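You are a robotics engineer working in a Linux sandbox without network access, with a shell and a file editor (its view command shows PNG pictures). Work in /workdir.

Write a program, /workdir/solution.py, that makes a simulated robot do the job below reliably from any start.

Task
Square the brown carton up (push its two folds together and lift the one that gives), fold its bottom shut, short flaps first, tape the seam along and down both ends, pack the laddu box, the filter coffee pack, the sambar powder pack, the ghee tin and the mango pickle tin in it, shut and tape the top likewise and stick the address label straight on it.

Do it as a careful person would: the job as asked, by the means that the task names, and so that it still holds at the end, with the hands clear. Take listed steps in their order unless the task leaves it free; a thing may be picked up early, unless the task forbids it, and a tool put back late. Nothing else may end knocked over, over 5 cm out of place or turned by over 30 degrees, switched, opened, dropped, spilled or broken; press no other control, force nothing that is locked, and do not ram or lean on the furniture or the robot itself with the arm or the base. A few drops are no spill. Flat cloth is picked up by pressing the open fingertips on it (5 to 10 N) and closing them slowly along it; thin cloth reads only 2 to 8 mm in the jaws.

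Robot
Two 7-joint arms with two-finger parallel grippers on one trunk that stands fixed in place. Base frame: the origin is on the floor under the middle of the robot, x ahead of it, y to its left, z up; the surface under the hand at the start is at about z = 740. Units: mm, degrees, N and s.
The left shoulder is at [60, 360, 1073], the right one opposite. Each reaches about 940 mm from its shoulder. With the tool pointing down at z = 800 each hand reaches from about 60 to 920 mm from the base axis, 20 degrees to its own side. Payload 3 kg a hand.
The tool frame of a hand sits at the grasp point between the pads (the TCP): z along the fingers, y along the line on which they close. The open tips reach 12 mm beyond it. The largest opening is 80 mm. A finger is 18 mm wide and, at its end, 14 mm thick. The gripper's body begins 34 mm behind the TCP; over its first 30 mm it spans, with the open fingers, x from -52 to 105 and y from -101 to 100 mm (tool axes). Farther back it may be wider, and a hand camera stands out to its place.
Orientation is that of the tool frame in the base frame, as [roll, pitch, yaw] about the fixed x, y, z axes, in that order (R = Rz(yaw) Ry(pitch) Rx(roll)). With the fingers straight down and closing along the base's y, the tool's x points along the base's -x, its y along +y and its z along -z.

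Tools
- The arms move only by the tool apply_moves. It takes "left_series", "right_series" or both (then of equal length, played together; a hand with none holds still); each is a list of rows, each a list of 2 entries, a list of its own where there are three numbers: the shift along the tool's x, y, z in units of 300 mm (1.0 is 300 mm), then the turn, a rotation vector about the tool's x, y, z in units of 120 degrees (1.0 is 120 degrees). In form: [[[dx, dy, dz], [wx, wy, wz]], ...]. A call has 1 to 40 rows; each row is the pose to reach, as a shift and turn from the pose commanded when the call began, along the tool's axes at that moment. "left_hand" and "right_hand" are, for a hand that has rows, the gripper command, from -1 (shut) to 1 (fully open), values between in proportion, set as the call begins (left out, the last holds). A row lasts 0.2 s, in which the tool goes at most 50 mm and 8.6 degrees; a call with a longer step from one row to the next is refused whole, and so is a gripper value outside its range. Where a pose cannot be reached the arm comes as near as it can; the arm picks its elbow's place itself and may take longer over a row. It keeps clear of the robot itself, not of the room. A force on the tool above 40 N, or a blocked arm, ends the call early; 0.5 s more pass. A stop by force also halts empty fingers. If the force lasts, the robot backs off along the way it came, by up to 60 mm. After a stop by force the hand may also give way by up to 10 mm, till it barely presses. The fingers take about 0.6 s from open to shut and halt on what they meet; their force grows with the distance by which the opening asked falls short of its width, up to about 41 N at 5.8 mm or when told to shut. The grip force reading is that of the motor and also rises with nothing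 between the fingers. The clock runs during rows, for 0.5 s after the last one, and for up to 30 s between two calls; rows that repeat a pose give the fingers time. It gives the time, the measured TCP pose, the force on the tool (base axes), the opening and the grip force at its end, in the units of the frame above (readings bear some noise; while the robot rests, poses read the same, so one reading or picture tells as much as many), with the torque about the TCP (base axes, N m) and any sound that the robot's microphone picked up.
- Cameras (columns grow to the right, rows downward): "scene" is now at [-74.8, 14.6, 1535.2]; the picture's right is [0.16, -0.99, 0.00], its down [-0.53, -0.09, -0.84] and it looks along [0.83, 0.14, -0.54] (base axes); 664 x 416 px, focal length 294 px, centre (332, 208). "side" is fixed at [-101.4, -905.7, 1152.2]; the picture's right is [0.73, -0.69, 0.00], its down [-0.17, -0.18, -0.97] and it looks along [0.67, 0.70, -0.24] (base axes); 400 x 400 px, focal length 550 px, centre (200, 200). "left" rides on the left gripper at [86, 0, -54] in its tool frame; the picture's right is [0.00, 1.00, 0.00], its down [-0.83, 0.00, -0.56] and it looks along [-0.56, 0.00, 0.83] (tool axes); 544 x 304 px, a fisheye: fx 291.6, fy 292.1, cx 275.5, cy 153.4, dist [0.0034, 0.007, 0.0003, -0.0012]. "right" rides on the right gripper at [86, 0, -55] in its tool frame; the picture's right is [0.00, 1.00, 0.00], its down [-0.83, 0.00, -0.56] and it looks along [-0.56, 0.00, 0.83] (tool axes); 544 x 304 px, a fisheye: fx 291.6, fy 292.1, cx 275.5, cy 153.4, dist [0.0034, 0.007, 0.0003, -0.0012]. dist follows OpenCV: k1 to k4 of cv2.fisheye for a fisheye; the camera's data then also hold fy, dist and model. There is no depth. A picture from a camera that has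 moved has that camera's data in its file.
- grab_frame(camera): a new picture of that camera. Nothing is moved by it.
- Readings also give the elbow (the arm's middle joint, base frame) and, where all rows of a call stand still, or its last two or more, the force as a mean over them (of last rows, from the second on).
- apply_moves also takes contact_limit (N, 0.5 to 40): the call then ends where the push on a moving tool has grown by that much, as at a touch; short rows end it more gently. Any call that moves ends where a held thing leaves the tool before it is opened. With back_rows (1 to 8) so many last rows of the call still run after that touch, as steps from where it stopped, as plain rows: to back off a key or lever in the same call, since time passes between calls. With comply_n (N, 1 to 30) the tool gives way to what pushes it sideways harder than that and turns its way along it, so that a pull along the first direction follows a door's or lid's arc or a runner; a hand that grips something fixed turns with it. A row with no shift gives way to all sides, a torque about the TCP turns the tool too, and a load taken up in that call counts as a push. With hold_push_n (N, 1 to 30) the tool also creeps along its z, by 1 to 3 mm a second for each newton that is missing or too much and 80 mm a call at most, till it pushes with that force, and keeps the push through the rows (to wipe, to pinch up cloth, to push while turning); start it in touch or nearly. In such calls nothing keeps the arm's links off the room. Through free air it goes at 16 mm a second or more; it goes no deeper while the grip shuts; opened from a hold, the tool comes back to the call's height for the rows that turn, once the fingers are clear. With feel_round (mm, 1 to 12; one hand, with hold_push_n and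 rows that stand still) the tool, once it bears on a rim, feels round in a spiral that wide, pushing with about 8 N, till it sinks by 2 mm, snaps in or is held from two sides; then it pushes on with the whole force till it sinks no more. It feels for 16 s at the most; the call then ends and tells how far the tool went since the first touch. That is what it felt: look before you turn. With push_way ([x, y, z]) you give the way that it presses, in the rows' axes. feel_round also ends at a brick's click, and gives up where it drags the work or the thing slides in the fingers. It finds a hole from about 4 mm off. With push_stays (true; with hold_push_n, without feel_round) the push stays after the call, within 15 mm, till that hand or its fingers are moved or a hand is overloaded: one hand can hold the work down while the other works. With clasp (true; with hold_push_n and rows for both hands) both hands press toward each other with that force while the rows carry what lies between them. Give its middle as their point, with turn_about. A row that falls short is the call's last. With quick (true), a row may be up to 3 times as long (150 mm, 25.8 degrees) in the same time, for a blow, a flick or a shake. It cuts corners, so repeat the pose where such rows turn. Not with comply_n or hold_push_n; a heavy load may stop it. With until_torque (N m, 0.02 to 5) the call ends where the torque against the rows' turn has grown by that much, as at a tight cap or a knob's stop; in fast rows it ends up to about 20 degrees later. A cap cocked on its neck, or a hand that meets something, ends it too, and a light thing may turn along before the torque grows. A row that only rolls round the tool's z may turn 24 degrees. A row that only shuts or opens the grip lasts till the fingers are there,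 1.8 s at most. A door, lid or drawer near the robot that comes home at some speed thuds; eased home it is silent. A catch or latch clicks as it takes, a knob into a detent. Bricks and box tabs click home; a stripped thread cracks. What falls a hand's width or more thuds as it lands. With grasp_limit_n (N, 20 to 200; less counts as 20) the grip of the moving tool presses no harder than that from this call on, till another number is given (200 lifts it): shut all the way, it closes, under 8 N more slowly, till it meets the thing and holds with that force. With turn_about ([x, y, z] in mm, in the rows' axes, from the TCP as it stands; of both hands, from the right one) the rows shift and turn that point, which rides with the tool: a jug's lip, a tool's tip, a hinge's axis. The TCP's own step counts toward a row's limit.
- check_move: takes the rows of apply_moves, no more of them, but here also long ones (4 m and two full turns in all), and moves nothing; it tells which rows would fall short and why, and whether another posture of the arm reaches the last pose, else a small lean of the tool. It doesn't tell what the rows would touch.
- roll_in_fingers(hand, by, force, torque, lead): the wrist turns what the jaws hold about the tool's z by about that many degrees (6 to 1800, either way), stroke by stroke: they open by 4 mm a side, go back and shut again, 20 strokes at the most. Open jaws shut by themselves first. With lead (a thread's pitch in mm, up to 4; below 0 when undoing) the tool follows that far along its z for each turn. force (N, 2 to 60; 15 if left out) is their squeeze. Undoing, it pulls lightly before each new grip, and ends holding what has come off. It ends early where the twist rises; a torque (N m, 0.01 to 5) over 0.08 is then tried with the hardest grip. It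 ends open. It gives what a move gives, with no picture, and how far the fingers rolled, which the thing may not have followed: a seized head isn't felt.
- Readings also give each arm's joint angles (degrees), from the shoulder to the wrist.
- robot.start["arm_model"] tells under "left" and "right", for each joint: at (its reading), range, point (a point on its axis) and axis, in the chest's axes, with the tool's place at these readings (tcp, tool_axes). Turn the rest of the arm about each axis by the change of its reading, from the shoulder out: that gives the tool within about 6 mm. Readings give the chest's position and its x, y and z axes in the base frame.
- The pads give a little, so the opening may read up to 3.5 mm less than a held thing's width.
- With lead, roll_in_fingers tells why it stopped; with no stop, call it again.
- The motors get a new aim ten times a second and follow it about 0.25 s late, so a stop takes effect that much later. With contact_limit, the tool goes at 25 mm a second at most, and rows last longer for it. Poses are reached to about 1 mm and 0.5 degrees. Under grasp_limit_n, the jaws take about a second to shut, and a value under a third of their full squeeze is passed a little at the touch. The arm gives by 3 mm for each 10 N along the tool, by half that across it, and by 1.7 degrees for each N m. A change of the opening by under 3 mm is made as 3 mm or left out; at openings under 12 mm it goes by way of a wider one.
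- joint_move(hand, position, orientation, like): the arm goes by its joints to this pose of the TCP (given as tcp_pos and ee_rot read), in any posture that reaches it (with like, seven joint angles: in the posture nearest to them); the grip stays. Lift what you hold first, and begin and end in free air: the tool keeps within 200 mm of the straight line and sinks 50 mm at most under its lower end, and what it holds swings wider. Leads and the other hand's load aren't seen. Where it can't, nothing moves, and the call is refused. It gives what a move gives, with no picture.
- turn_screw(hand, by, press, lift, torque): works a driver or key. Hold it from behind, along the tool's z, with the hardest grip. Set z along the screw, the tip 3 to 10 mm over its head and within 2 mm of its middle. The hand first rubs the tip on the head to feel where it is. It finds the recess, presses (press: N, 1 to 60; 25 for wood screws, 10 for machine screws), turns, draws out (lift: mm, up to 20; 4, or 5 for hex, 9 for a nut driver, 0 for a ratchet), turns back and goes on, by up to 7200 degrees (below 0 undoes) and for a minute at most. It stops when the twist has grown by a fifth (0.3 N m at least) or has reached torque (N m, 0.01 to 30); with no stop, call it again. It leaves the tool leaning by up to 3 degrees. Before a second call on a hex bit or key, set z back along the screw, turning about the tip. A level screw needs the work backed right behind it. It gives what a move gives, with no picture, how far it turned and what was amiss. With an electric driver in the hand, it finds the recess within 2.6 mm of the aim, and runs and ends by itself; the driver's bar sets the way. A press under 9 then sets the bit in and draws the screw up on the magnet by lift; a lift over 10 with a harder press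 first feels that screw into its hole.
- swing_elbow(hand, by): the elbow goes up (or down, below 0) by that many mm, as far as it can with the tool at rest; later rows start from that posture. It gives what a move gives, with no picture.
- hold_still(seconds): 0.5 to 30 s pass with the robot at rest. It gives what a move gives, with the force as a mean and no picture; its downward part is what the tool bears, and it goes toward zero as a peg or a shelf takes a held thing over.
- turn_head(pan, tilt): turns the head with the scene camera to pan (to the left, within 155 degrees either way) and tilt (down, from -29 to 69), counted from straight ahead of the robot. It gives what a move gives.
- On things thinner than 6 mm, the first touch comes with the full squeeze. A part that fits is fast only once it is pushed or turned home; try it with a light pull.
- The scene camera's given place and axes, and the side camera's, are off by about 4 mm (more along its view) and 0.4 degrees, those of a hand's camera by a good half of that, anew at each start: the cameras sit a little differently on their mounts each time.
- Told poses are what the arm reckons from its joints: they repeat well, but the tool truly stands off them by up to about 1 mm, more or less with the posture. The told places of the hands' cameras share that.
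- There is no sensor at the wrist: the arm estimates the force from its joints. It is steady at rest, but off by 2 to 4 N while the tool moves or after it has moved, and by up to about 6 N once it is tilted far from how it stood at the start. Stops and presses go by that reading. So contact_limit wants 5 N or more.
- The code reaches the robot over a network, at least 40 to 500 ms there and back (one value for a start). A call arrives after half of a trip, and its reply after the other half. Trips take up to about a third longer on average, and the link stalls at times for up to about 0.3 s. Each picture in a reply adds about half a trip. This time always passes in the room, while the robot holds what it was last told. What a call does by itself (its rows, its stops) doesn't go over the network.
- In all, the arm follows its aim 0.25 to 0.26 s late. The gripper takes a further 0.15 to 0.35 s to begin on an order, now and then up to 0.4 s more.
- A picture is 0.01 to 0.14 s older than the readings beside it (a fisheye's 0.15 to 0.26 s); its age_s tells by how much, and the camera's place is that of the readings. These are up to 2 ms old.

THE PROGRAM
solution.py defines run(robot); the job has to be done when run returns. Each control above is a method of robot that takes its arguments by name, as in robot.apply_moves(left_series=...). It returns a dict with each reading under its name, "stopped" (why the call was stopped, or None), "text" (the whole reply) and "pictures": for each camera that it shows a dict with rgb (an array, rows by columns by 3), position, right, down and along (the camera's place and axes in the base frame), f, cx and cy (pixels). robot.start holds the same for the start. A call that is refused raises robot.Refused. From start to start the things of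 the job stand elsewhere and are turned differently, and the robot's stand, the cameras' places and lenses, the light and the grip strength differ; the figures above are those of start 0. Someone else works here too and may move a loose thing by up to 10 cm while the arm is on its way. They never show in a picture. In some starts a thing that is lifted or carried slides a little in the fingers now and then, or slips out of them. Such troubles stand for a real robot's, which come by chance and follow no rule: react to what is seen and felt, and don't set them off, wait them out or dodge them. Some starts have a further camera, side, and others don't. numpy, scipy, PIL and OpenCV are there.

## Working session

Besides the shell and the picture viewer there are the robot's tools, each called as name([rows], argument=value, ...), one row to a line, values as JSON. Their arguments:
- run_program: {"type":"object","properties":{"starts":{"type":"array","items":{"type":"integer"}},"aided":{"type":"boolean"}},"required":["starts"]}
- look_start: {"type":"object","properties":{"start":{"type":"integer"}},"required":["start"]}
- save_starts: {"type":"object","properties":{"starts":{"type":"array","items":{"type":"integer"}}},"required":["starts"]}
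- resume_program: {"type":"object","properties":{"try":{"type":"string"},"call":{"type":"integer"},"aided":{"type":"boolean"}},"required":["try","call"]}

Start 0 reads:
clock: 0.0
left_tcp_pos: [648.3, 248.6, 1017.2]
left_ee_rot: [179.8, 0.0, 179.8]
left_force: [0.0, 0.0, 0.0]
left_moment: [0.0, 0.0, 0.0]
left_grip_width: 80.0
left_gripper_force: 0.0
left_joint angles: [6.6, 11.6, 4.3, 111.7, -1.3, 56.7, 11.5]
left_elbow: [203.1, 337.0, 1366.0]
right_tcp_pos: [575.4, -187.9, 1085.2]
right_ee_rot: [-180.0, 0.1, 179.9]
right_force: [0.0, 0.0, 0.0]
right_moment: [0.0, 0.0, 0.0]
right_grip_width: 80.0
right_gripper_force: 0.0
right_joint angles: [14.3, -1.3, 4.1, 118.0, 0.1, 63.3, 18.5]
right_elbow: [131.0, -335.8, 1391.0]
chest position: [-0.1, 0.2, 1072.9]
chest axes: [[1.0, -0.0004, 0.0], [0.0004, 1.0, 0.0], [0.0, 0.0, 1.0]]
head pan, tilt: [9.3, 32.4]
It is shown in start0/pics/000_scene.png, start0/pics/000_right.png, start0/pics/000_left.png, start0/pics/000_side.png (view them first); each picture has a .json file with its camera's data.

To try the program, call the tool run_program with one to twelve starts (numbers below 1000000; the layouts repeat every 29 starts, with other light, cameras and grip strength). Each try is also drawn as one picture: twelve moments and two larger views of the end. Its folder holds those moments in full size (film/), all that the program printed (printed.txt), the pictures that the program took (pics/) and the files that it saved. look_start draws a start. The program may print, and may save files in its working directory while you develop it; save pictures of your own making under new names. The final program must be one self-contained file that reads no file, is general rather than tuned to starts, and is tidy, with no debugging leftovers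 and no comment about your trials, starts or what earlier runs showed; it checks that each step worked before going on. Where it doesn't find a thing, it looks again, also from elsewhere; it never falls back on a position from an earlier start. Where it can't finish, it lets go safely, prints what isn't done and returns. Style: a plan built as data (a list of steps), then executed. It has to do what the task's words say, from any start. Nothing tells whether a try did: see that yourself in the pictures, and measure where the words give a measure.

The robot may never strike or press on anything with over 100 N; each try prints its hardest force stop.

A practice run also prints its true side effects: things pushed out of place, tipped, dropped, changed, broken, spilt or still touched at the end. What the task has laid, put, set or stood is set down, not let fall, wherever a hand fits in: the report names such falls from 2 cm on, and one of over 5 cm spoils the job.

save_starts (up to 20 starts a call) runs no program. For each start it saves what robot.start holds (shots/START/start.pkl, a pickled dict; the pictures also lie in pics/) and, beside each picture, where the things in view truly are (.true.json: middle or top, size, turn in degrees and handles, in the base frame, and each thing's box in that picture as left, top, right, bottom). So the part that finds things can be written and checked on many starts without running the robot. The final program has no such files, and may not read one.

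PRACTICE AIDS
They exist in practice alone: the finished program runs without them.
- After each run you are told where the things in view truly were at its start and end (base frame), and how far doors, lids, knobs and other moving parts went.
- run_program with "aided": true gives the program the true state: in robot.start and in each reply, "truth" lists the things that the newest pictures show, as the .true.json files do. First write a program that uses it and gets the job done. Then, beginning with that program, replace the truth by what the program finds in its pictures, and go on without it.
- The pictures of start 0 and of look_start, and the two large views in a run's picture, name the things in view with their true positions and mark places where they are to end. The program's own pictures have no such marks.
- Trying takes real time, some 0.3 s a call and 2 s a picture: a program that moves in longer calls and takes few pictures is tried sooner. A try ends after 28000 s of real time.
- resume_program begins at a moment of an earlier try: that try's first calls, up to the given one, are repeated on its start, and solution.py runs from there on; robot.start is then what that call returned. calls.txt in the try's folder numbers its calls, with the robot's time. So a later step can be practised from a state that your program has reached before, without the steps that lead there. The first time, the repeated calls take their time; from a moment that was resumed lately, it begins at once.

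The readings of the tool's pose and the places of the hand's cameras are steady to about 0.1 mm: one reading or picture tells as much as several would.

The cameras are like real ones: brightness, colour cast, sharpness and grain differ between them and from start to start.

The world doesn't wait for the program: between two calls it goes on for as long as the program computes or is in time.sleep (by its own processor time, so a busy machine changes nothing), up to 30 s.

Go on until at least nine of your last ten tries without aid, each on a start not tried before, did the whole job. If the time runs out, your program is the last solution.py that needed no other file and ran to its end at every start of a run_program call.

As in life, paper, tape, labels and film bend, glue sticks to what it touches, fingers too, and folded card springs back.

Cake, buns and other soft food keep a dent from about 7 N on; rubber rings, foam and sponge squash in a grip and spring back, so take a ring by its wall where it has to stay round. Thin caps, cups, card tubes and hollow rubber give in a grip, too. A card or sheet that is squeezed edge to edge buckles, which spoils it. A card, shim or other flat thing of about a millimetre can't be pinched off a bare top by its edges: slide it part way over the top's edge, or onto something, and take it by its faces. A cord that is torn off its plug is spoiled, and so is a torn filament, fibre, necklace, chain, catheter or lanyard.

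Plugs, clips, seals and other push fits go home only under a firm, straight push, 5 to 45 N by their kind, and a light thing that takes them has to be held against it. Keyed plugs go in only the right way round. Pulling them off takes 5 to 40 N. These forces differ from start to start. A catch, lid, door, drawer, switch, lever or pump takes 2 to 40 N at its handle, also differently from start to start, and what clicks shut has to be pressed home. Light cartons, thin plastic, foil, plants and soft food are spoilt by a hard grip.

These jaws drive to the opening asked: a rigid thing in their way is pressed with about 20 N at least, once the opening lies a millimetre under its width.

```bash
cd /workdir; ls -laR . | head -50; cat start0/pics/*.json; nproc; free -g; python3 -V; pip list 2>/dev/null
```

```text
.:
total 16
drwxr-xr-x  4 agent agent 4096 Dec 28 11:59 .
drwxr-xr-x 22 root  root  4096 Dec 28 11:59 ..
drwxr-xr-x  2 agent agent 4096 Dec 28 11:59 pics
drwxr-xr-x  3 agent agent 4096 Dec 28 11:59 start0

./pics:
total 8
drwxr-xr-x 2 agent agent 4096 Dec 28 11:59 .
drwxr-xr-x 4 agent agent 4096 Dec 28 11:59 ..

./start0:
total 12
drwxr-xr-x 3 agent agent 4096 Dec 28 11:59 .
drwxr-xr-x 4 agent agent 4096 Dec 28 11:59 ..
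drwxr-xr-x 2 agent agent 4096 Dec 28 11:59 pics

./start0/pics:
total 1212
drwxr-xr-x 2 agent agent   4096 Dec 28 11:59 .
drwxr-xr-x 3 agent agent   4096 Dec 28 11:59 ..
-rw-r--r-- 1 agent agent    267 Jan  1  1970 000_left.json
-rw-r--r-- 1 agent agent 235887 Jan  1  1970 000_left.png
-rw-r--r-- 1 agent agent    268 Jan  1  1970 000_right.json
-rw-r--r-- 1 agent agent 256854 Jan  1  1970 000_right.png
-rw-r--r-- 1 agent agent    194 Jan  1  1970 000_scene.json
-rw-r--r-- 1 agent agent 412469 Jan  1  1970 000_scene.png
-rw-r--r-- 1 agent agent    197 Jan  1  1970 000_side.json
-rw-r--r-- 1 agent agent 306875 Jan  1  1970 000_side.png
{"position": [562.6, 248.3, 1072.6], "right": [0.0046, 1.0, 0.0039], "down": [0.8263, -0.006, 0.5633], "along": [0.5633, 0.0006, -0.8263], "f": 291.6, "cx": 275.5, "cy": 153.4, "fy": 292.1, "dist": [0.0034, 0.007, 0.0003, -0.0012], "model": "fisheye", "age_s": 0.221}{"position": [489.1, -188.6, 1139.4], "right": [0.0034, 1.0, 0.0008], "down": [0.826, -0.0033, 0.5637], "along": [0.5637, -0.0012, -0.826], "f": 291.6, "cx": 275.5, "cy": 153.4, "fy": 292.1, "dist": [0.0034, 0.007, 0.0003, -0.0012], "model": "fisheye", "age_s": 0.224}{"position": [-74.8, 14.6, 1535.2], "right": [0.1614, -0.9869, 0.0], "down": [-0.5287, -0.0864, -0.8444], "along": [0.8334, 0.1363, -0.5357], "f": 294.5, "cx": 332.0, "cy": 208.0, "age_s": 0.04}{"position": [-101.4, -905.7, 1152.2], "right": [0.7268, -0.6869, 0.0], "down": [-0.1682, -0.1779, -0.9696], "along": [0.666, 0.7047, -0.2448], "f": 549.5, "cx": 200.0, "cy": 200.0, "age_s": 0.042}2
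               total        used        free      shared  buff/cache   available
Mem:               3           0           3           0           0           3
Swap:              0           0           0
Python 3.13.15
```

View /workdir/start0/pics/000_scene.png

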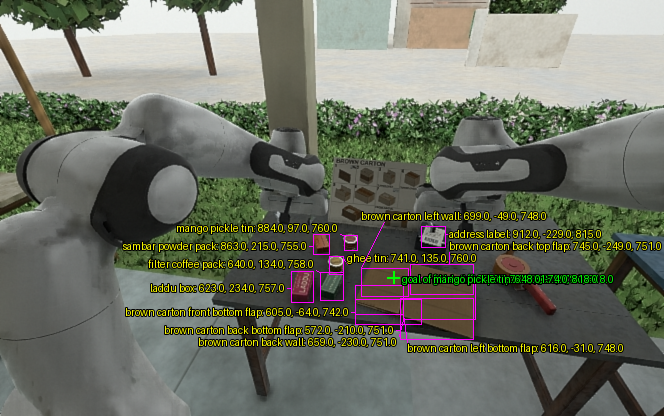

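View /workdir/start0/pics/000_right.png

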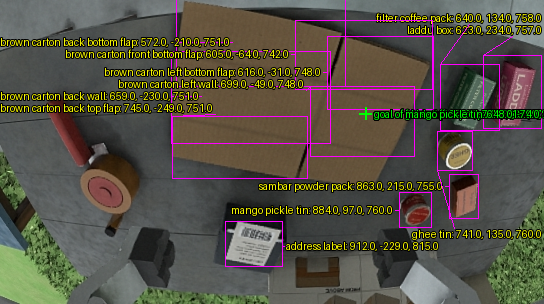

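View /workdir/start0/pics/000_left.png

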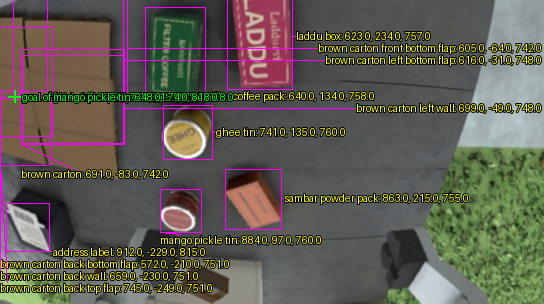

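View /workdir/start0/pics/000_side.png

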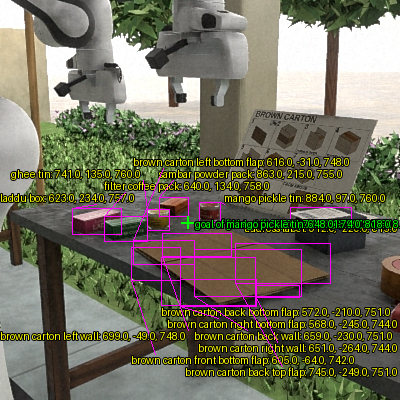

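save_starts(starts=[0,1,2,3,4,5,6,7,8,9,10,11,12,13,14,15,16,17,18,19])

```text
shots/0: start.pkl, pics/000_scene.true.json, pics/000_right.true.json, pics/000_left.true.json, pics/000_side.true.json
shots/1: start.pkl, pics/000_scene.true.json, pics/000_right.true.json, pics/000_left.true.json, pics/000_side.true.json
shots/2: start.pkl, pics/000_scene.true.json, pics/000_right.true.json, pics/000_left.true.json, pics/000_side.true.json
shots/3: start.pkl, pics/000_scene.true.json, pics/000_right.true.json, pics/000_left.true.json, pics/000_side.true.json
shots/4: start.pkl, pics/000_scene.true.json, pics/000_right.true.json, pics/000_left.true.json, pics/000_side.true.json
shots/5: start.pkl, pics/000_scene.true.json, pics/000_right.true.json, pics/000_left.true.json, pics/000_side.true.json
shots/6: start.pkl, pics/000_scene.true.json, pics/000_right.true.json, pics/000_left.true.json, pics/000_side.true.json
shots/7: start.pkl, pics/000_scene.true.json, pics/000_right.true.json, pics/000_left.true.json, pics/000_side.true.json
shots/8: start.pkl, pics/000_scene.true.json, pics/000_right.true.json, pics/000_left.true.json, pics/000_side.true.json
shots/9: start.pkl, pics/000_scene.true.json, pics/000_right.true.json, pics/000_left.true.json, pics/000_side.true.json
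shots/10: start.pkl, pics/000_scene.true.json, pics/000_right.true.json, pics/000_left.true.json, pics/000_side.true.json
shots/11: start.pkl, pics/000_scene.true.json, pics/000_right.true.json, pics/000_left.true.json, pics/000_side.true.json
shots/12: start.pkl, pics/000_scene.true.json, pics/000_right.true.json, pics/000_left.true.json, pics/000_side.true.json
shots/13: start.pkl, pics/000_scene.true.json, pics/000_right.true.json, pics/000_left.true.json, pics/000_side.true.json
shots/14: start.pkl, pics/000_scene.true.json, pics/000_right.true.json, pics/000_left.true.json, pics/000_side.true.json
shots/15: start.pkl, pics/000_scene.true.json, pics/000_right.true.json, pics/000_left.true.json, pics/000_side.true.json
shots/16: start.pkl, pics/000_scene.true.json, pics/000_right.true.json, pics/000_left.true.json, pics/000_side.true.json
shots/17: start.pkl, pics/000_scene.true.json, pics/000_right.true.json, pics/000_left.true.json, pics/000_side.true.json
shots/18: start.pkl, pics/000_scene.true.json, pics/000_right.true.json, pics/000_left.true.json, pics/000_side.true.json
shots/19: start.pkl, pics/000_scene.true.json, pics/000_right.true.json, pics/000_left.true.json, pics/000_side.true.json
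```

save_starts(starts=[20,21,22,23,24,25,26,27,28])

```text
shots/20: start.pkl, pics/000_scene.true.json, pics/000_right.true.json, pics/000_left.true.json, pics/000_side.true.json
shots/21: start.pkl, pics/000_scene.true.json, pics/000_right.true.json, pics/000_left.true.json, pics/000_side.true.json
shots/22: start.pkl, pics/000_scene.true.json, pics/000_right.true.json, pics/000_left.true.json, pics/000_side.true.json
shots/23: start.pkl, pics/000_scene.true.json, pics/000_right.true.json, pics/000_left.true.json, pics/000_side.true.json
shots/24: start.pkl, pics/000_scene.true.json, pics/000_right.true.json, pics/000_left.true.json, pics/000_side.true.json
shots/25: start.pkl, pics/000_scene.true.json, pics/000_right.true.json, pics/000_left.true.json, pics/000_side.true.json
shots/26: start.pkl, pics/000_scene.true.json, pics/000_right.true.json, pics/000_left.true.json, pics/000_side.true.json
shots/27: start.pkl, pics/000_scene.true.json, pics/000_right.true.json, pics/000_left.true.json, pics/000_side.true.json
shots/28: start.pkl, pics/000_scene.true.json, pics/000_right.true.json, pics/000_left.true.json, pics/000_side.true.json
```

```bash
cd /workdir; ls shots/0/pics; for f in shots/0/pics/*.true.json; do echo $f; cat $f; echo; done; python3 -c "
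import pickle
d=pickle.load(open('shots/0/start.pkl','rb'))
for k,v in d.items():
    if k=='pictures':
        for c,p in v.items(): print(c,{a:(b.shape if hasattr(b,'shape') else b) for a,b in p.items()})
    else: print(k,v)
"; python3 -c "import numpy,scipy,cv2,PIL;print(numpy.__version__,scipy.__version__,cv2.__version__,PIL.__version__)"; python3 -c "import matplotlib"; python3 -c "import sklearn"; python3 -c "import mujoco"; python3 -c "import skimage"
```

```text
000_left.json
000_left.png
000_left.true.json
000_right.json
000_right.png
000_right.true.json
000_scene.json
000_scene.png
000_scene.true.json
000_side.json
000_side.png
000_side.true.json
shots/0/pics/000_left.true.json
{"time_s": 0.0, "things": [{"name": "brown carton", "centre": [691.0, -83.0, 742.0], "size": [220.0, 101.0, 4.0], "yaw": -103.0, "tilt": 0, "foot_top_z": [740.0, 743.0], "box": [21, 49, 124, 144]}, {"name": "laddu box", "centre": [623.0, 234.0, 757.0], "size": [110.0, 55.0, 35.0], "yaw": 3.0, "tilt": 0, "foot_top_z": [740.0, 775.0], "box": [227, -17, 292, 89]}, {"name": "brown carton inside", "top": [648.0, -74.0, 818.0], "size": [208.0, 138.0], "yaw": -103.0}, {"name": "filter coffee pack", "centre": [640.0, 134.0, 758.0], "size": [90.0, 50.0, 36.0], "yaw": -11.0, "tilt": 0, "foot_top_z": [740.0, 776.0], "box": [145, 7, 205, 100]}, {"name": "sambar powder pack", "centre": [863.0, 215.0, 755.0], "size": [85.0, 50.0, 30.0], "yaw": 23.0, "tilt": 0, "foot_top_z": [740.0, 770.0], "box": [225, 169, 281, 229]}, {"name": "ghee tin", "centre": [741.0, 135.0, 760.0], "size": [54.0, 54.0, 40.0], "yaw": -68.0, "tilt": 0, "foot_top_z": [740.0, 780.0], "box": [163, 105, 212, 159]}, {"name": "mango pickle tin", "centre": [884.0, 97.0, 760.0], "size": [54.0, 54.0, 40.0], "yaw": -103.0, "tilt": 0, "foot_top_z":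 [740.0, 780.0], "box": [160, 189, 201, 232]}, {"name": "address label", "centre": [912.0, -229.0, 815.0], "size": [76.0, 114.0, 0.0], "yaw": -107.0, "tilt": 0, "foot_top_z": [814.0, 816.0], "box": [6, 203, 49, 251]}, {"name": "brown carton back bottom flap", "centre": [572.0, -210.0, 751.0], "handles": [[535.0, -239.0, 751.0]], "moves": "turns", "axis": [-0.22, -0.98, 0.0], "pivot": [609.0, -219.0, 751.0], "now": 0.0, "shut_open": [90.0, 0.0], "box": [-56, -21, 47, 91]}, {"name": "brown carton right bottom flap", "centre": [568.0, -245.0, 744.0], "handles": [[544.0, -215.0, 744.0]], "moves": "turns", "axis": [0.22, 0.98, -0.03], "pivot": [605.0, -254.0, 744.0], "now": -0.0, "shut_open": [90.0, 0.0]}, {"name": "brown carton back wall", "centre": [659.0, -230.0, 751.0], "moves": "turns", "axis": [-0.98, 0.22, 0.0], "pivot": [634.0, -337.0, 749.0], "now": 178.0, "shut_open": [90.0, 0.0], "box": [-55, 27, 52, 136]}, {"name": "brown carton right wall", "centre": [651.0, -264.0, 744.0], "moves": "turns", "axis": [-0.98, 0.22, 0.0], "pivot": [667.0, -191.0, 743.0], "now": 2.0, "shut_open": [90.0, 0.0]}, {"name": "brown carton front bottom flap", "centre": [605.0, -64.0, 742.0], "handles": [[583.0, -23.0, 742.0]], "moves": "turns", "axis": [0.22, 0.98, 0.0], "pivot": [642.0, -72.0, 742.0], "now": 0.0, "shut_open": [90.0, 0.0], "box": [-15, -23, 127, 96]}, {"name": "brown carton left bottom flap", "centre": [616.0, -31.0, 748.0], "handles": [[582.0, -47.0, 749.0]], "moves": "turns", "axis": [-0.22, -0.98, 0.03], "pivot": [653.0, -39.0, 748.0], "now": 0.0, "shut_open": [90.0, 0.0], "box": [13, -6, 123, 94]}, {"name": "brown carton back top flap", "centre": [745.0, -249.0, 751.0], "handles": [[774.0, -256.0, 751.0]], "moves": "turns", "axis": [0.22, 0.98, 0.0], "pivot": [708.0, -241.0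, 751.0], "now": 0.0, "shut_open": [90.0, 0.0], "box": [-36, 99, 50, 165]}, {"name": "brown carton left wall", "centre": [699.0, -49.0, 748.0], "moves": "turns", "axis": [-0.98, 0.22, 0.0], "pivot": [683.0, -122.0, 749.0], "now": 2.0, "shut_open": [90.0, 0.0], "box": [23, 55, 123, 143]}]}
shots/0/pics/000_right.true.json
{"time_s": 0.0, "things": [{"name": "brown carton", "centre": [691.0, -83.0, 742.0], "size": [220.0, 101.0, 4.0], "yaw": -103.0, "tilt": 0, "foot_top_z": [740.0, 743.0]}, {"name": "laddu box", "centre": [623.0, 234.0, 757.0], "size": [110.0, 55.0, 35.0], "yaw": 3.0, "tilt": 0, "foot_top_z": [740.0, 775.0], "box": [483, 55, 541, 128]}, {"name": "brown carton inside", "top": [648.0, -74.0, 818.0], "size": [208.0, 138.0], "yaw": -103.0}, {"name": "filter coffee pack", "centre": [640.0, 134.0, 758.0], "size": [90.0, 50.0, 36.0], "yaw": -11.0, "tilt": 0, "foot_top_z": [740.0, 776.0], "box": [440, 64, 499, 130]}, {"name": "sambar powder pack", "centre": [863.0, 215.0, 755.0], "size": [85.0, 50.0, 30.0], "yaw": 23.0, "tilt": 0, "foot_top_z": [740.0, 770.0], "box": [449, 174, 478, 218]}, {"name": "ghee tin", "centre": [741.0, 135.0, 760.0], "size": [54.0, 54.0, 40.0], "yaw": -68.0, "tilt": 0, "foot_top_z": [740.0, 780.0], "box": [437, 131, 472, 170]}, {"name": "mango pickle tin", "centre": [884.0, 97.0, 760.0], "size": [54.0, 54.0, 40.0], "yaw": -103.0, "tilt": 0, "foot_top_z": [740.0, 780.0], "box": [399, 192, 431, 227]}, {"name": "address label", "centre": [912.0, -229.0, 815.0], "size": [76.0, 114.0, 0.0], "yaw": -107.0, "tilt": 0, "foot_top_z": [814.0, 816.0], "box": [225, 221, 282, 266]}, {"name": "brown carton back bottom flap", "centre": [572.0, -210.0, 751.0], "handles": [[535.0, -239.0, 751.0]], "moves": "turns", "axis": [-0.22, -0.98, 0.0], "pivot": [609.0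, -219.0, 751.0], "now": 0.0, "shut_open": [90.0, 0.0], "box": [176, -1, 345, 86]}, {"name": "brown carton right bottom flap", "centre": [568.0, -245.0, 744.0], "handles": [[544.0, -215.0, 744.0]], "moves": "turns", "axis": [0.22, 0.98, -0.03], "pivot": [605.0, -254.0, 744.0], "now": -0.0, "shut_open": [90.0, 0.0]}, {"name": "brown carton back wall", "centre": [659.0, -230.0, 751.0], "moves": "turns", "axis": [-0.98, 0.22, 0.0], "pivot": [634.0, -337.0, 749.0], "now": 178.0, "shut_open": [90.0, 0.0], "box": [171, 51, 330, 143]}, {"name": "brown carton right wall", "centre": [651.0, -264.0, 744.0], "moves": "turns", "axis": [-0.98, 0.22, 0.0], "pivot": [667.0, -191.0, 743.0], "now": 2.0, "shut_open": [90.0, 0.0]}, {"name": "brown carton front bottom flap", "centre": [605.0, -64.0, 742.0], "handles": [[583.0, -23.0, 742.0]], "moves": "turns", "axis": [0.22, 0.98, 0.0], "pivot": [642.0, -72.0, 742.0], "now": 0.0, "shut_open": [90.0, 0.0], "box": [295, 20, 432, 89]}, {"name": "brown carton left bottom flap", "centre": [616.0, -31.0, 748.0], "handles": [[582.0, -47.0, 749.0]], "moves": "turns", "axis": [-0.22, -0.98, 0.03], "pivot": [653.0, -39.0, 748.0], "now": 0.0, "shut_open": [90.0, 0.0], "box": [327, 36, 433, 109]}, {"name": "brown carton back top flap", "centre": [745.0, -249.0, 751.0], "handles": [[774.0, -256.0, 751.0]], "moves": "turns", "axis": [0.22, 0.98, 0.0], "pivot": [708.0, -241.0, 751.0], "now": 0.0, "shut_open": [90.0, 0.0], "box": [172, 116, 307, 178]}, {"name": "brown carton left wall", "centre": [699.0, -49.0, 748.0], "moves": "turns", "axis": [-0.98, 0.22, 0.0], "pivot": [683.0, -122.0, 749.0], "now": 2.0, "shut_open": [90.0, 0.0], "box": [310, 86, 414, 156]}]}
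shots/0/pics/000_scene.true.json
{"time_s": 0.0, "things": [{"name": "brown carton", "centre": [691.0, -83.0, 742.0], "size": [220.0, 101.0, 4.0], "yaw": -103.0, "tilt": 0, "foot_top_z": [740.0, 743.0]}, {"name": "laddu box", "centre": [623.0, 234.0, 757.0], "size": [110.0, 55.0, 35.0], "yaw": 3.0, "tilt": 0, "foot_top_z": [740.0, 775.0], "box": [291, 271, 313, 302]}, {"name": "brown carton inside", "top": [648.0, -74.0, 818.0], "size": [208.0, 138.0], "yaw": -103.0}, {"name": "filter coffee pack", "centre": [640.0, 134.0, 758.0], "size": [90.0, 50.0, 36.0], "yaw": -11.0, "tilt": 0, "foot_top_z": [740.0, 776.0], "box": [320, 272, 343, 300]}, {"name": "sambar powder pack", "centre": [863.0, 215.0, 755.0], "size": [85.0, 50.0, 30.0], "yaw": 23.0, "tilt": 0, "foot_top_z": [740.0, 770.0], "box": [313, 234, 329, 254]}, {"name": "ghee tin", "centre": [741.0, 135.0, 760.0], "size": [54.0, 54.0, 40.0], "yaw": -68.0, "tilt": 0, "foot_top_z": [740.0, 780.0], "box": [329, 256, 343, 274]}, {"name": "mango pickle tin", "centre": [884.0, 97.0, 760.0], "size": [54.0, 54.0, 40.0], "yaw": -103.0, "tilt": 0, "foot_top_z": [740.0, 780.0], "box": [344, 235, 357, 250]}, {"name": "address label", "centre": [912.0, -229.0, 815.0], "size": [76.0, 114.0, 0.0], "yaw": -107.0, "tilt": 0, "foot_top_z": [814.0, 816.0], "box": [421, 226, 445, 247]}, {"name": "brown carton back bottom flap", "centre": [572.0, -210.0, 751.0], "handles": [[535.0, -239.0, 751.0]], "moves": "turns", "axis": [-0.22, -0.98, 0.0], "pivot": [609.0, -219.0, 751.0], "now": 0.0, "shut_open": [90.0, 0.0], "box": [400, 298, 473, 339]}, {"name": "brown carton right bottom flap", "centre": [568.0, -245.0, 744.0], "handles": [[544.0, -215.0, 744.0]], "moves": "turns", "axis": [0.22, 0.98, -0.03], "pivot": [605.0, -254.0, 744.0], "now":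 -0.0, "shut_open": [90.0, 0.0]}, {"name": "brown carton back wall", "centre": [659.0, -230.0, 751.0], "moves": "turns", "axis": [-0.98, 0.22, 0.0], "pivot": [634.0, -337.0, 749.0], "now": 178.0, "shut_open": [90.0, 0.0], "box": [403, 277, 475, 319]}, {"name": "brown carton right wall", "centre": [651.0, -264.0, 744.0], "moves": "turns", "axis": [-0.98, 0.22, 0.0], "pivot": [667.0, -191.0, 743.0], "now": 2.0, "shut_open": [90.0, 0.0]}, {"name": "brown carton front bottom flap", "centre": [605.0, -64.0, 742.0], "handles": [[583.0, -23.0, 742.0]], "moves": "turns", "axis": [0.22, 0.98, 0.0], "pivot": [642.0, -72.0, 742.0], "now": 0.0, "shut_open": [90.0, 0.0], "box": [355, 299, 421, 324]}, {"name": "brown carton left bottom flap", "centre": [616.0, -31.0, 748.0], "handles": [[582.0, -47.0, 749.0]], "moves": "turns", "axis": [-0.22, -0.98, 0.03], "pivot": [653.0, -39.0, 748.0], "now": 0.0, "shut_open": [90.0, 0.0], "box": [355, 285, 403, 314]}, {"name": "brown carton back top flap", "centre": [745.0, -249.0, 751.0], "handles": [[774.0, -256.0, 751.0]], "moves": "turns", "axis": [0.22, 0.98, 0.0], "pivot": [708.0, -241.0, 751.0], "now": 0.0, "shut_open": [90.0, 0.0], "box": [410, 264, 473, 294]}, {"name": "brown carton left wall", "centre": [699.0, -49.0, 748.0], "moves": "turns", "axis": [-0.98, 0.22, 0.0], "pivot": [683.0, -122.0, 749.0], "now": 2.0, "shut_open": [90.0, 0.0], "box": [361, 268, 408, 296]}]}
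shots/0/pics/000_side.true.json
{"time_s": 0.0, "things": [{"name": "brown carton", "centre": [691.0, -83.0, 742.0], "size": [220.0, 101.0, 4.0], "yaw": -103.0, "tilt": 0, "foot_top_z": [740.0, 743.0]}, {"name": "laddu box", "centre": [623.0, 234.0, 757.0], "size": [110.0, 55.0, 35.0], "yaw": 3.0, "tilt": 0, "foot_top_z": [740.0, 775.0], "box": [72, 208, 121, 234]}, {"name": "brown carton inside", "top": [648.0, -74.0, 818.0], "size": [208.0, 138.0], "yaw": -103.0}, {"name": "filter coffee pack", "centre": [640.0, 134.0, 758.0], "size": [90.0, 50.0, 36.0], "yaw": -11.0, "tilt": 0, "foot_top_z": [740.0, 776.0], "box": [104, 216, 147, 241]}, {"name": "sambar powder pack", "centre": [863.0, 215.0, 755.0], "size": [85.0, 50.0, 30.0], "yaw": 23.0, "tilt": 0, "foot_top_z": [740.0, 770.0], "box": [159, 197, 188, 216]}, {"name": "ghee tin", "centre": [741.0, 135.0, 760.0], "size": [54.0, 54.0, 40.0], "yaw": -68.0, "tilt": 0, "foot_top_z": [740.0, 780.0], "box": [147, 209, 169, 230]}, {"name": "mango pickle tin", "centre": [884.0, 97.0, 760.0], "size": [54.0, 54.0, 40.0], "yaw": -103.0, "tilt": 0, "foot_top_z": [740.0, 780.0], "box": [199, 202, 220, 222]}, {"name": "address label", "centre": [912.0, -229.0, 815.0], "size": [76.0, 114.0, 0.0], "yaw": -107.0, "tilt": 0, "foot_top_z": [814.0, 816.0], "box": [290, 207, 351, 222]}, {"name": "brown carton back bottom flap", "centre": [572.0, -210.0, 751.0], "handles": [[535.0, -239.0, 751.0]], "moves": "turns", "axis": [-0.22, -0.98, 0.0], "pivot": [609.0, -219.0, 751.0], "now": 0.0, "shut_open": [90.0, 0.0], "box": [161, 257, 255, 305]}, {"name": "brown carton right bottom flap", "centre": [568.0, -245.0, 744.0], "handles": [[544.0, -215.0, 744.0]], "moves": "turns", "axis": [0.22, 0.98, -0.03], "pivot": [605.0, -254.0, 744.0], "now":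 -0.0, "shut_open": [90.0, 0.0], "box": [180, 279, 256, 306]}, {"name": "brown carton back wall", "centre": [659.0, -230.0, 751.0], "moves": "turns", "axis": [-0.98, 0.22, 0.0], "pivot": [634.0, -337.0, 749.0], "now": 178.0, "shut_open": [90.0, 0.0], "box": [194, 249, 301, 296]}, {"name": "brown carton right wall", "centre": [651.0, -264.0, 744.0], "moves": "turns", "axis": [-0.98, 0.22, 0.0], "pivot": [667.0, -191.0, 743.0], "now": 2.0, "shut_open": [90.0, 0.0], "box": [256, 285, 299, 297]}, {"name": "brown carton front bottom flap", "centre": [605.0, -64.0, 742.0], "handles": [[583.0, -23.0, 742.0]], "moves": "turns", "axis": [0.22, 0.98, 0.0], "pivot": [642.0, -72.0, 742.0], "now": 0.0, "shut_open": [90.0, 0.0], "box": [131, 247, 180, 280]}, {"name": "brown carton left bottom flap", "centre": [616.0, -31.0, 748.0], "handles": [[582.0, -47.0, 749.0]], "moves": "turns", "axis": [-0.22, -0.98, 0.03], "pivot": [653.0, -39.0, 748.0], "now": 0.0, "shut_open": [90.0, 0.0], "box": [133, 240, 194, 264]}, {"name": "brown carton back top flap", "centre": [745.0, -249.0, 751.0], "handles": [[774.0, -256.0, 751.0]], "moves": "turns", "axis": [0.22, 0.98, 0.0], "pivot": [708.0, -241.0, 751.0], "now": 0.0, "shut_open": [90.0, 0.0], "box": [235, 243, 330, 283]}, {"name": "brown carton left wall", "centre": [699.0, -49.0, 748.0], "moves": "turns", "axis": [-0.98, 0.22, 0.0], "pivot": [683.0, -122.0, 749.0], "now": 2.0, "shut_open": [90.0, 0.0], "box": [162, 233, 231, 256]}]}
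stopped None
text clock: 0.0
left_tcp_pos: [648.3, 248.6, 1017.2]
left_ee_rot: [179.8, 0.0, 179.8]
left_force: [0.0, 0.0, 0.0]
left_moment: [0.0, 0.0, 0.0]
left_grip_width: 80.0
left_gripper_force: 0.0
left_joint angles: [6.6, 11.6, 4.3, 111.7, -1.3, 56.7, 11.5]
left_elbow: [203.1, 337.0, 1366.0]
right_tcp_pos: [575.4, -187.9, 1085.2]
right_ee_rot: [-180.0, 0.1, 179.9]
right_force: [0.0, 0.0, 0.0]
right_moment: [0.0, 0.0, 0.0]
right_grip_width: 80.0
right_gripper_force: 0.0
right_joint angles: [14.3, -1.3, 4.1, 118.0, 0.1, 63.3, 18.5]
right_elbow: [131.0, -335.8, 1391.0]
chest position: [-0.1, 0.2, 1072.9]
chest axes: [[1.0, -0.0004, 0.0], [0.0004, 1.0, 0.0], [0.0, 0.0, 1.0]]
head pan, tilt: [9.3, 32.4]
clock 0.0
left_tcp_pos [648.3, 248.6, 1017.2]
left_ee_rot [179.8, 0.0, 179.8]
left_force [0.0, 0.0, 0.0]
left_moment [0.0, 0.0, 0.0]
left_grip_width 80.0
left_gripper_force 0.0
left_joint angles [6.6, 11.6, 4.3, 111.7, -1.3, 56.7, 11.5]
left_elbow [203.1, 337.0, 1366.0]
right_tcp_pos [575.4, -187.9, 1085.2]
right_ee_rot [-180.0, 0.1, 179.9]
right_force [0.0, 0.0, 0.0]
right_moment [0.0, 0.0, 0.0]
right_grip_width 80.0
right_gripper_force 0.0
right_joint angles [14.3, -1.3, 4.1, 118.0, 0.1, 63.3, 18.5]
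right_elbow [131.0, -335.8, 1391.0]
chest position [-0.1, 0.2, 1072.9]
chest axes [[1.0, -0.0004, 0.0], [0.0004, 1.0, 0.0], [0.0, 0.0, 1.0]]
head pan, tilt [9.3, 32.4]
scene {'position': (3,), 'right': (3,), 'down': (3,), 'along': (3,), 'f': 294.5, 'cx': 332.0, 'cy': 208.0, 'age_s': 0.04, 'rgb': (416, 664, 3)}
right {'position': (3,), 'right': (3,), 'down': (3,), 'along': (3,), 'f': 291.6, 'cx': 275.5, 'cy': 153.4, 'fy': 292.1, 'dist': (4,), 'model': 'fisheye', 'age_s': 0.224, 'rgb': (304, 544, 3)}
left {'position': (3,), 'right': (3,), 'down': (3,), 'along': (3,), 'f': 291.6, 'cx': 275.5, 'cy': 153.4, 'fy': 292.1, 'dist': (4,), 'model': 'fisheye', 'age_s': 0.221, 'rgb': (304, 544, 3)}
side {'position': (3,), 'right': (3,), 'down': (3,), 'along': (3,), 'f': 549.5, 'cx': 200.0, 'cy': 200.0, 'age_s': 0.042, 'rgb': (400, 400, 3)}
arm_model {'left': {'at': [6.65, 11.63, 4.34, 111.7, -1.3, 56.72, 11.46], 'range': [[-164.0, 164.0], [-99.0, 99.0], [-164.0, 164.0], [6.0, 174.0], [-164.0, 164.0], [-33.0, 179.0], [-209.0, 119.0]], 'point': [[60.0, 360.0, 0.0], [60.0, 360.0, 0.0], [123.3, 352.6, 309.5], [202.6, 337.1, 292.9], [561.8, 265.7, 151.1], [561.8, 265.7, 151.1], [648.1, 248.4, 44.1]], 'axis': [[0.0, 0.0, -1.0], [0.1157, 0.9933, 0.0], [-0.2002, 0.0233, -0.9795], [0.189, 0.9819, -0.0153], [-0.8192, 0.1663, 0.5488], [0.2013, 0.9795, 0.0037], [-0.0006, -0.0037, 1.0]], 'slides': [False, False, False, False, False, False, False], 'tcp': [648.1, 248.8, -55.9], 'tool_axes': [[-1.0, 0.0027, -0.0006], [0.0027, 1.0, 0.0037], [0.0006, 0.0037, -1.0]]}, 'right': {'at': [14.31, -1.33, 4.14, 118.01, 0.11, 63.26, 18.48], 'range': [[-164.0, 164.0], [-99.0, 99.0], [-164.0, 164.0], [6.0, 174.0], [-164.0, 164.0], [-33.0, 179.0], [-209.0, 119.0]], 'point': [[60.0, -360.0, 0.0], [60.0, -360.0, 0.0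], [52.9, -361.8, 315.9], [131.1, -335.7, 317.8], [491.8, -215.6, 219.1], [491.8, -215.6, 219.1], [575.4, -187.8, 112.2]], 'axis': [[0.0, 0.0, 1.0], [-0.2471, 0.969, 0.0], [-0.0225, -0.0057, 0.9997], [-0.3164, 0.9486, -0.0017], [0.8479, 0.282, -0.449], [-0.3155, 0.9489, 0.0001], [0.001, 0.0004, -1.0]], 'slides': [False, False, False, False, False, False, False], 'tcp': [575.5, -187.7, 12.2], 'tool_axes': [[-1.0, 0.0014, -0.001], [0.0014, 1.0, 0.0004], [0.001, 0.0004, -1.0]]}}
2.3.5 1.16.1 4.12.0 12.3.0Traceback (most recent call last):
  File "<string>", line 1, in <module>
    import matplotlib
ModuleNotFoundError: No module named 'matplotlib'
Traceback (most recent call last):
  File "<string>", line 1, in <module>
    import sklearn
ModuleNotFoundError: No module named 'sklearn'
Traceback (most recent call last):
  File "<string>", line 1, in <module>
    import skimage
ModuleNotFoundError: No module named 'skimage'
```

```bash
cd /workdir; mkdir -p v tools; cat > tools/mont.py <<'EOF'
import sys,cv2,numpy as np
def mont(files,out,cols=2,scale=1.0,labels=None):
    ims=[cv2.imread(f) if isinstance(f,str) else f for f in files]
    ims=[cv2.resize(i,None,fx=scale,fy=scale,interpolation=cv2.INTER_CUBIC if scale>1 else cv2.INTER_AREA) for i in ims]
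    h=max(i.shape[0] for i in ims);w=max(i.shape[1] for i in ims)
    rows=(len(ims)+cols-1)//cols
    M=np.zeros((rows*h,cols*w,3),np.uint8)
    for k,i in enumerate(ims):
        M[k//cols*h:k//cols*h+i.shape[0],k%cols*w:k%cols*w+i.shape[1]]=i
        t=labels[k] if labels else (files[k].split('/')[-1][:-4] if isinstance(files[k],str) else str(k))
        cv2.putText(M,t,(k%cols*w+3,k//cols*h+14),0,0.45,(0,255,255),1)
    cv2.imwrite(out,M)
if __name__=='__main__':
    mont(sys.argv[4:],sys.argv[1],int(sys.argv[2]),float(sys.argv[3]))
EOF
python3 - <<'EOF'
import sys; sys.path.insert(0,'tools')
from mont import *
mont([f'shots/{i}/pics/000_scene.png' for i in range(12)],'v/a.png',3,0.9,[str(i) for i in range(12)])
mont([f'shots/0/pics/000_right.png'],'v/b.png',1,2.5)
im=cv2.imread('shots/0/pics/000_scene.png')[140:360,270:580]
mont([im],'v/c.png',1,4)
EOF
```

```text
(no output)
```

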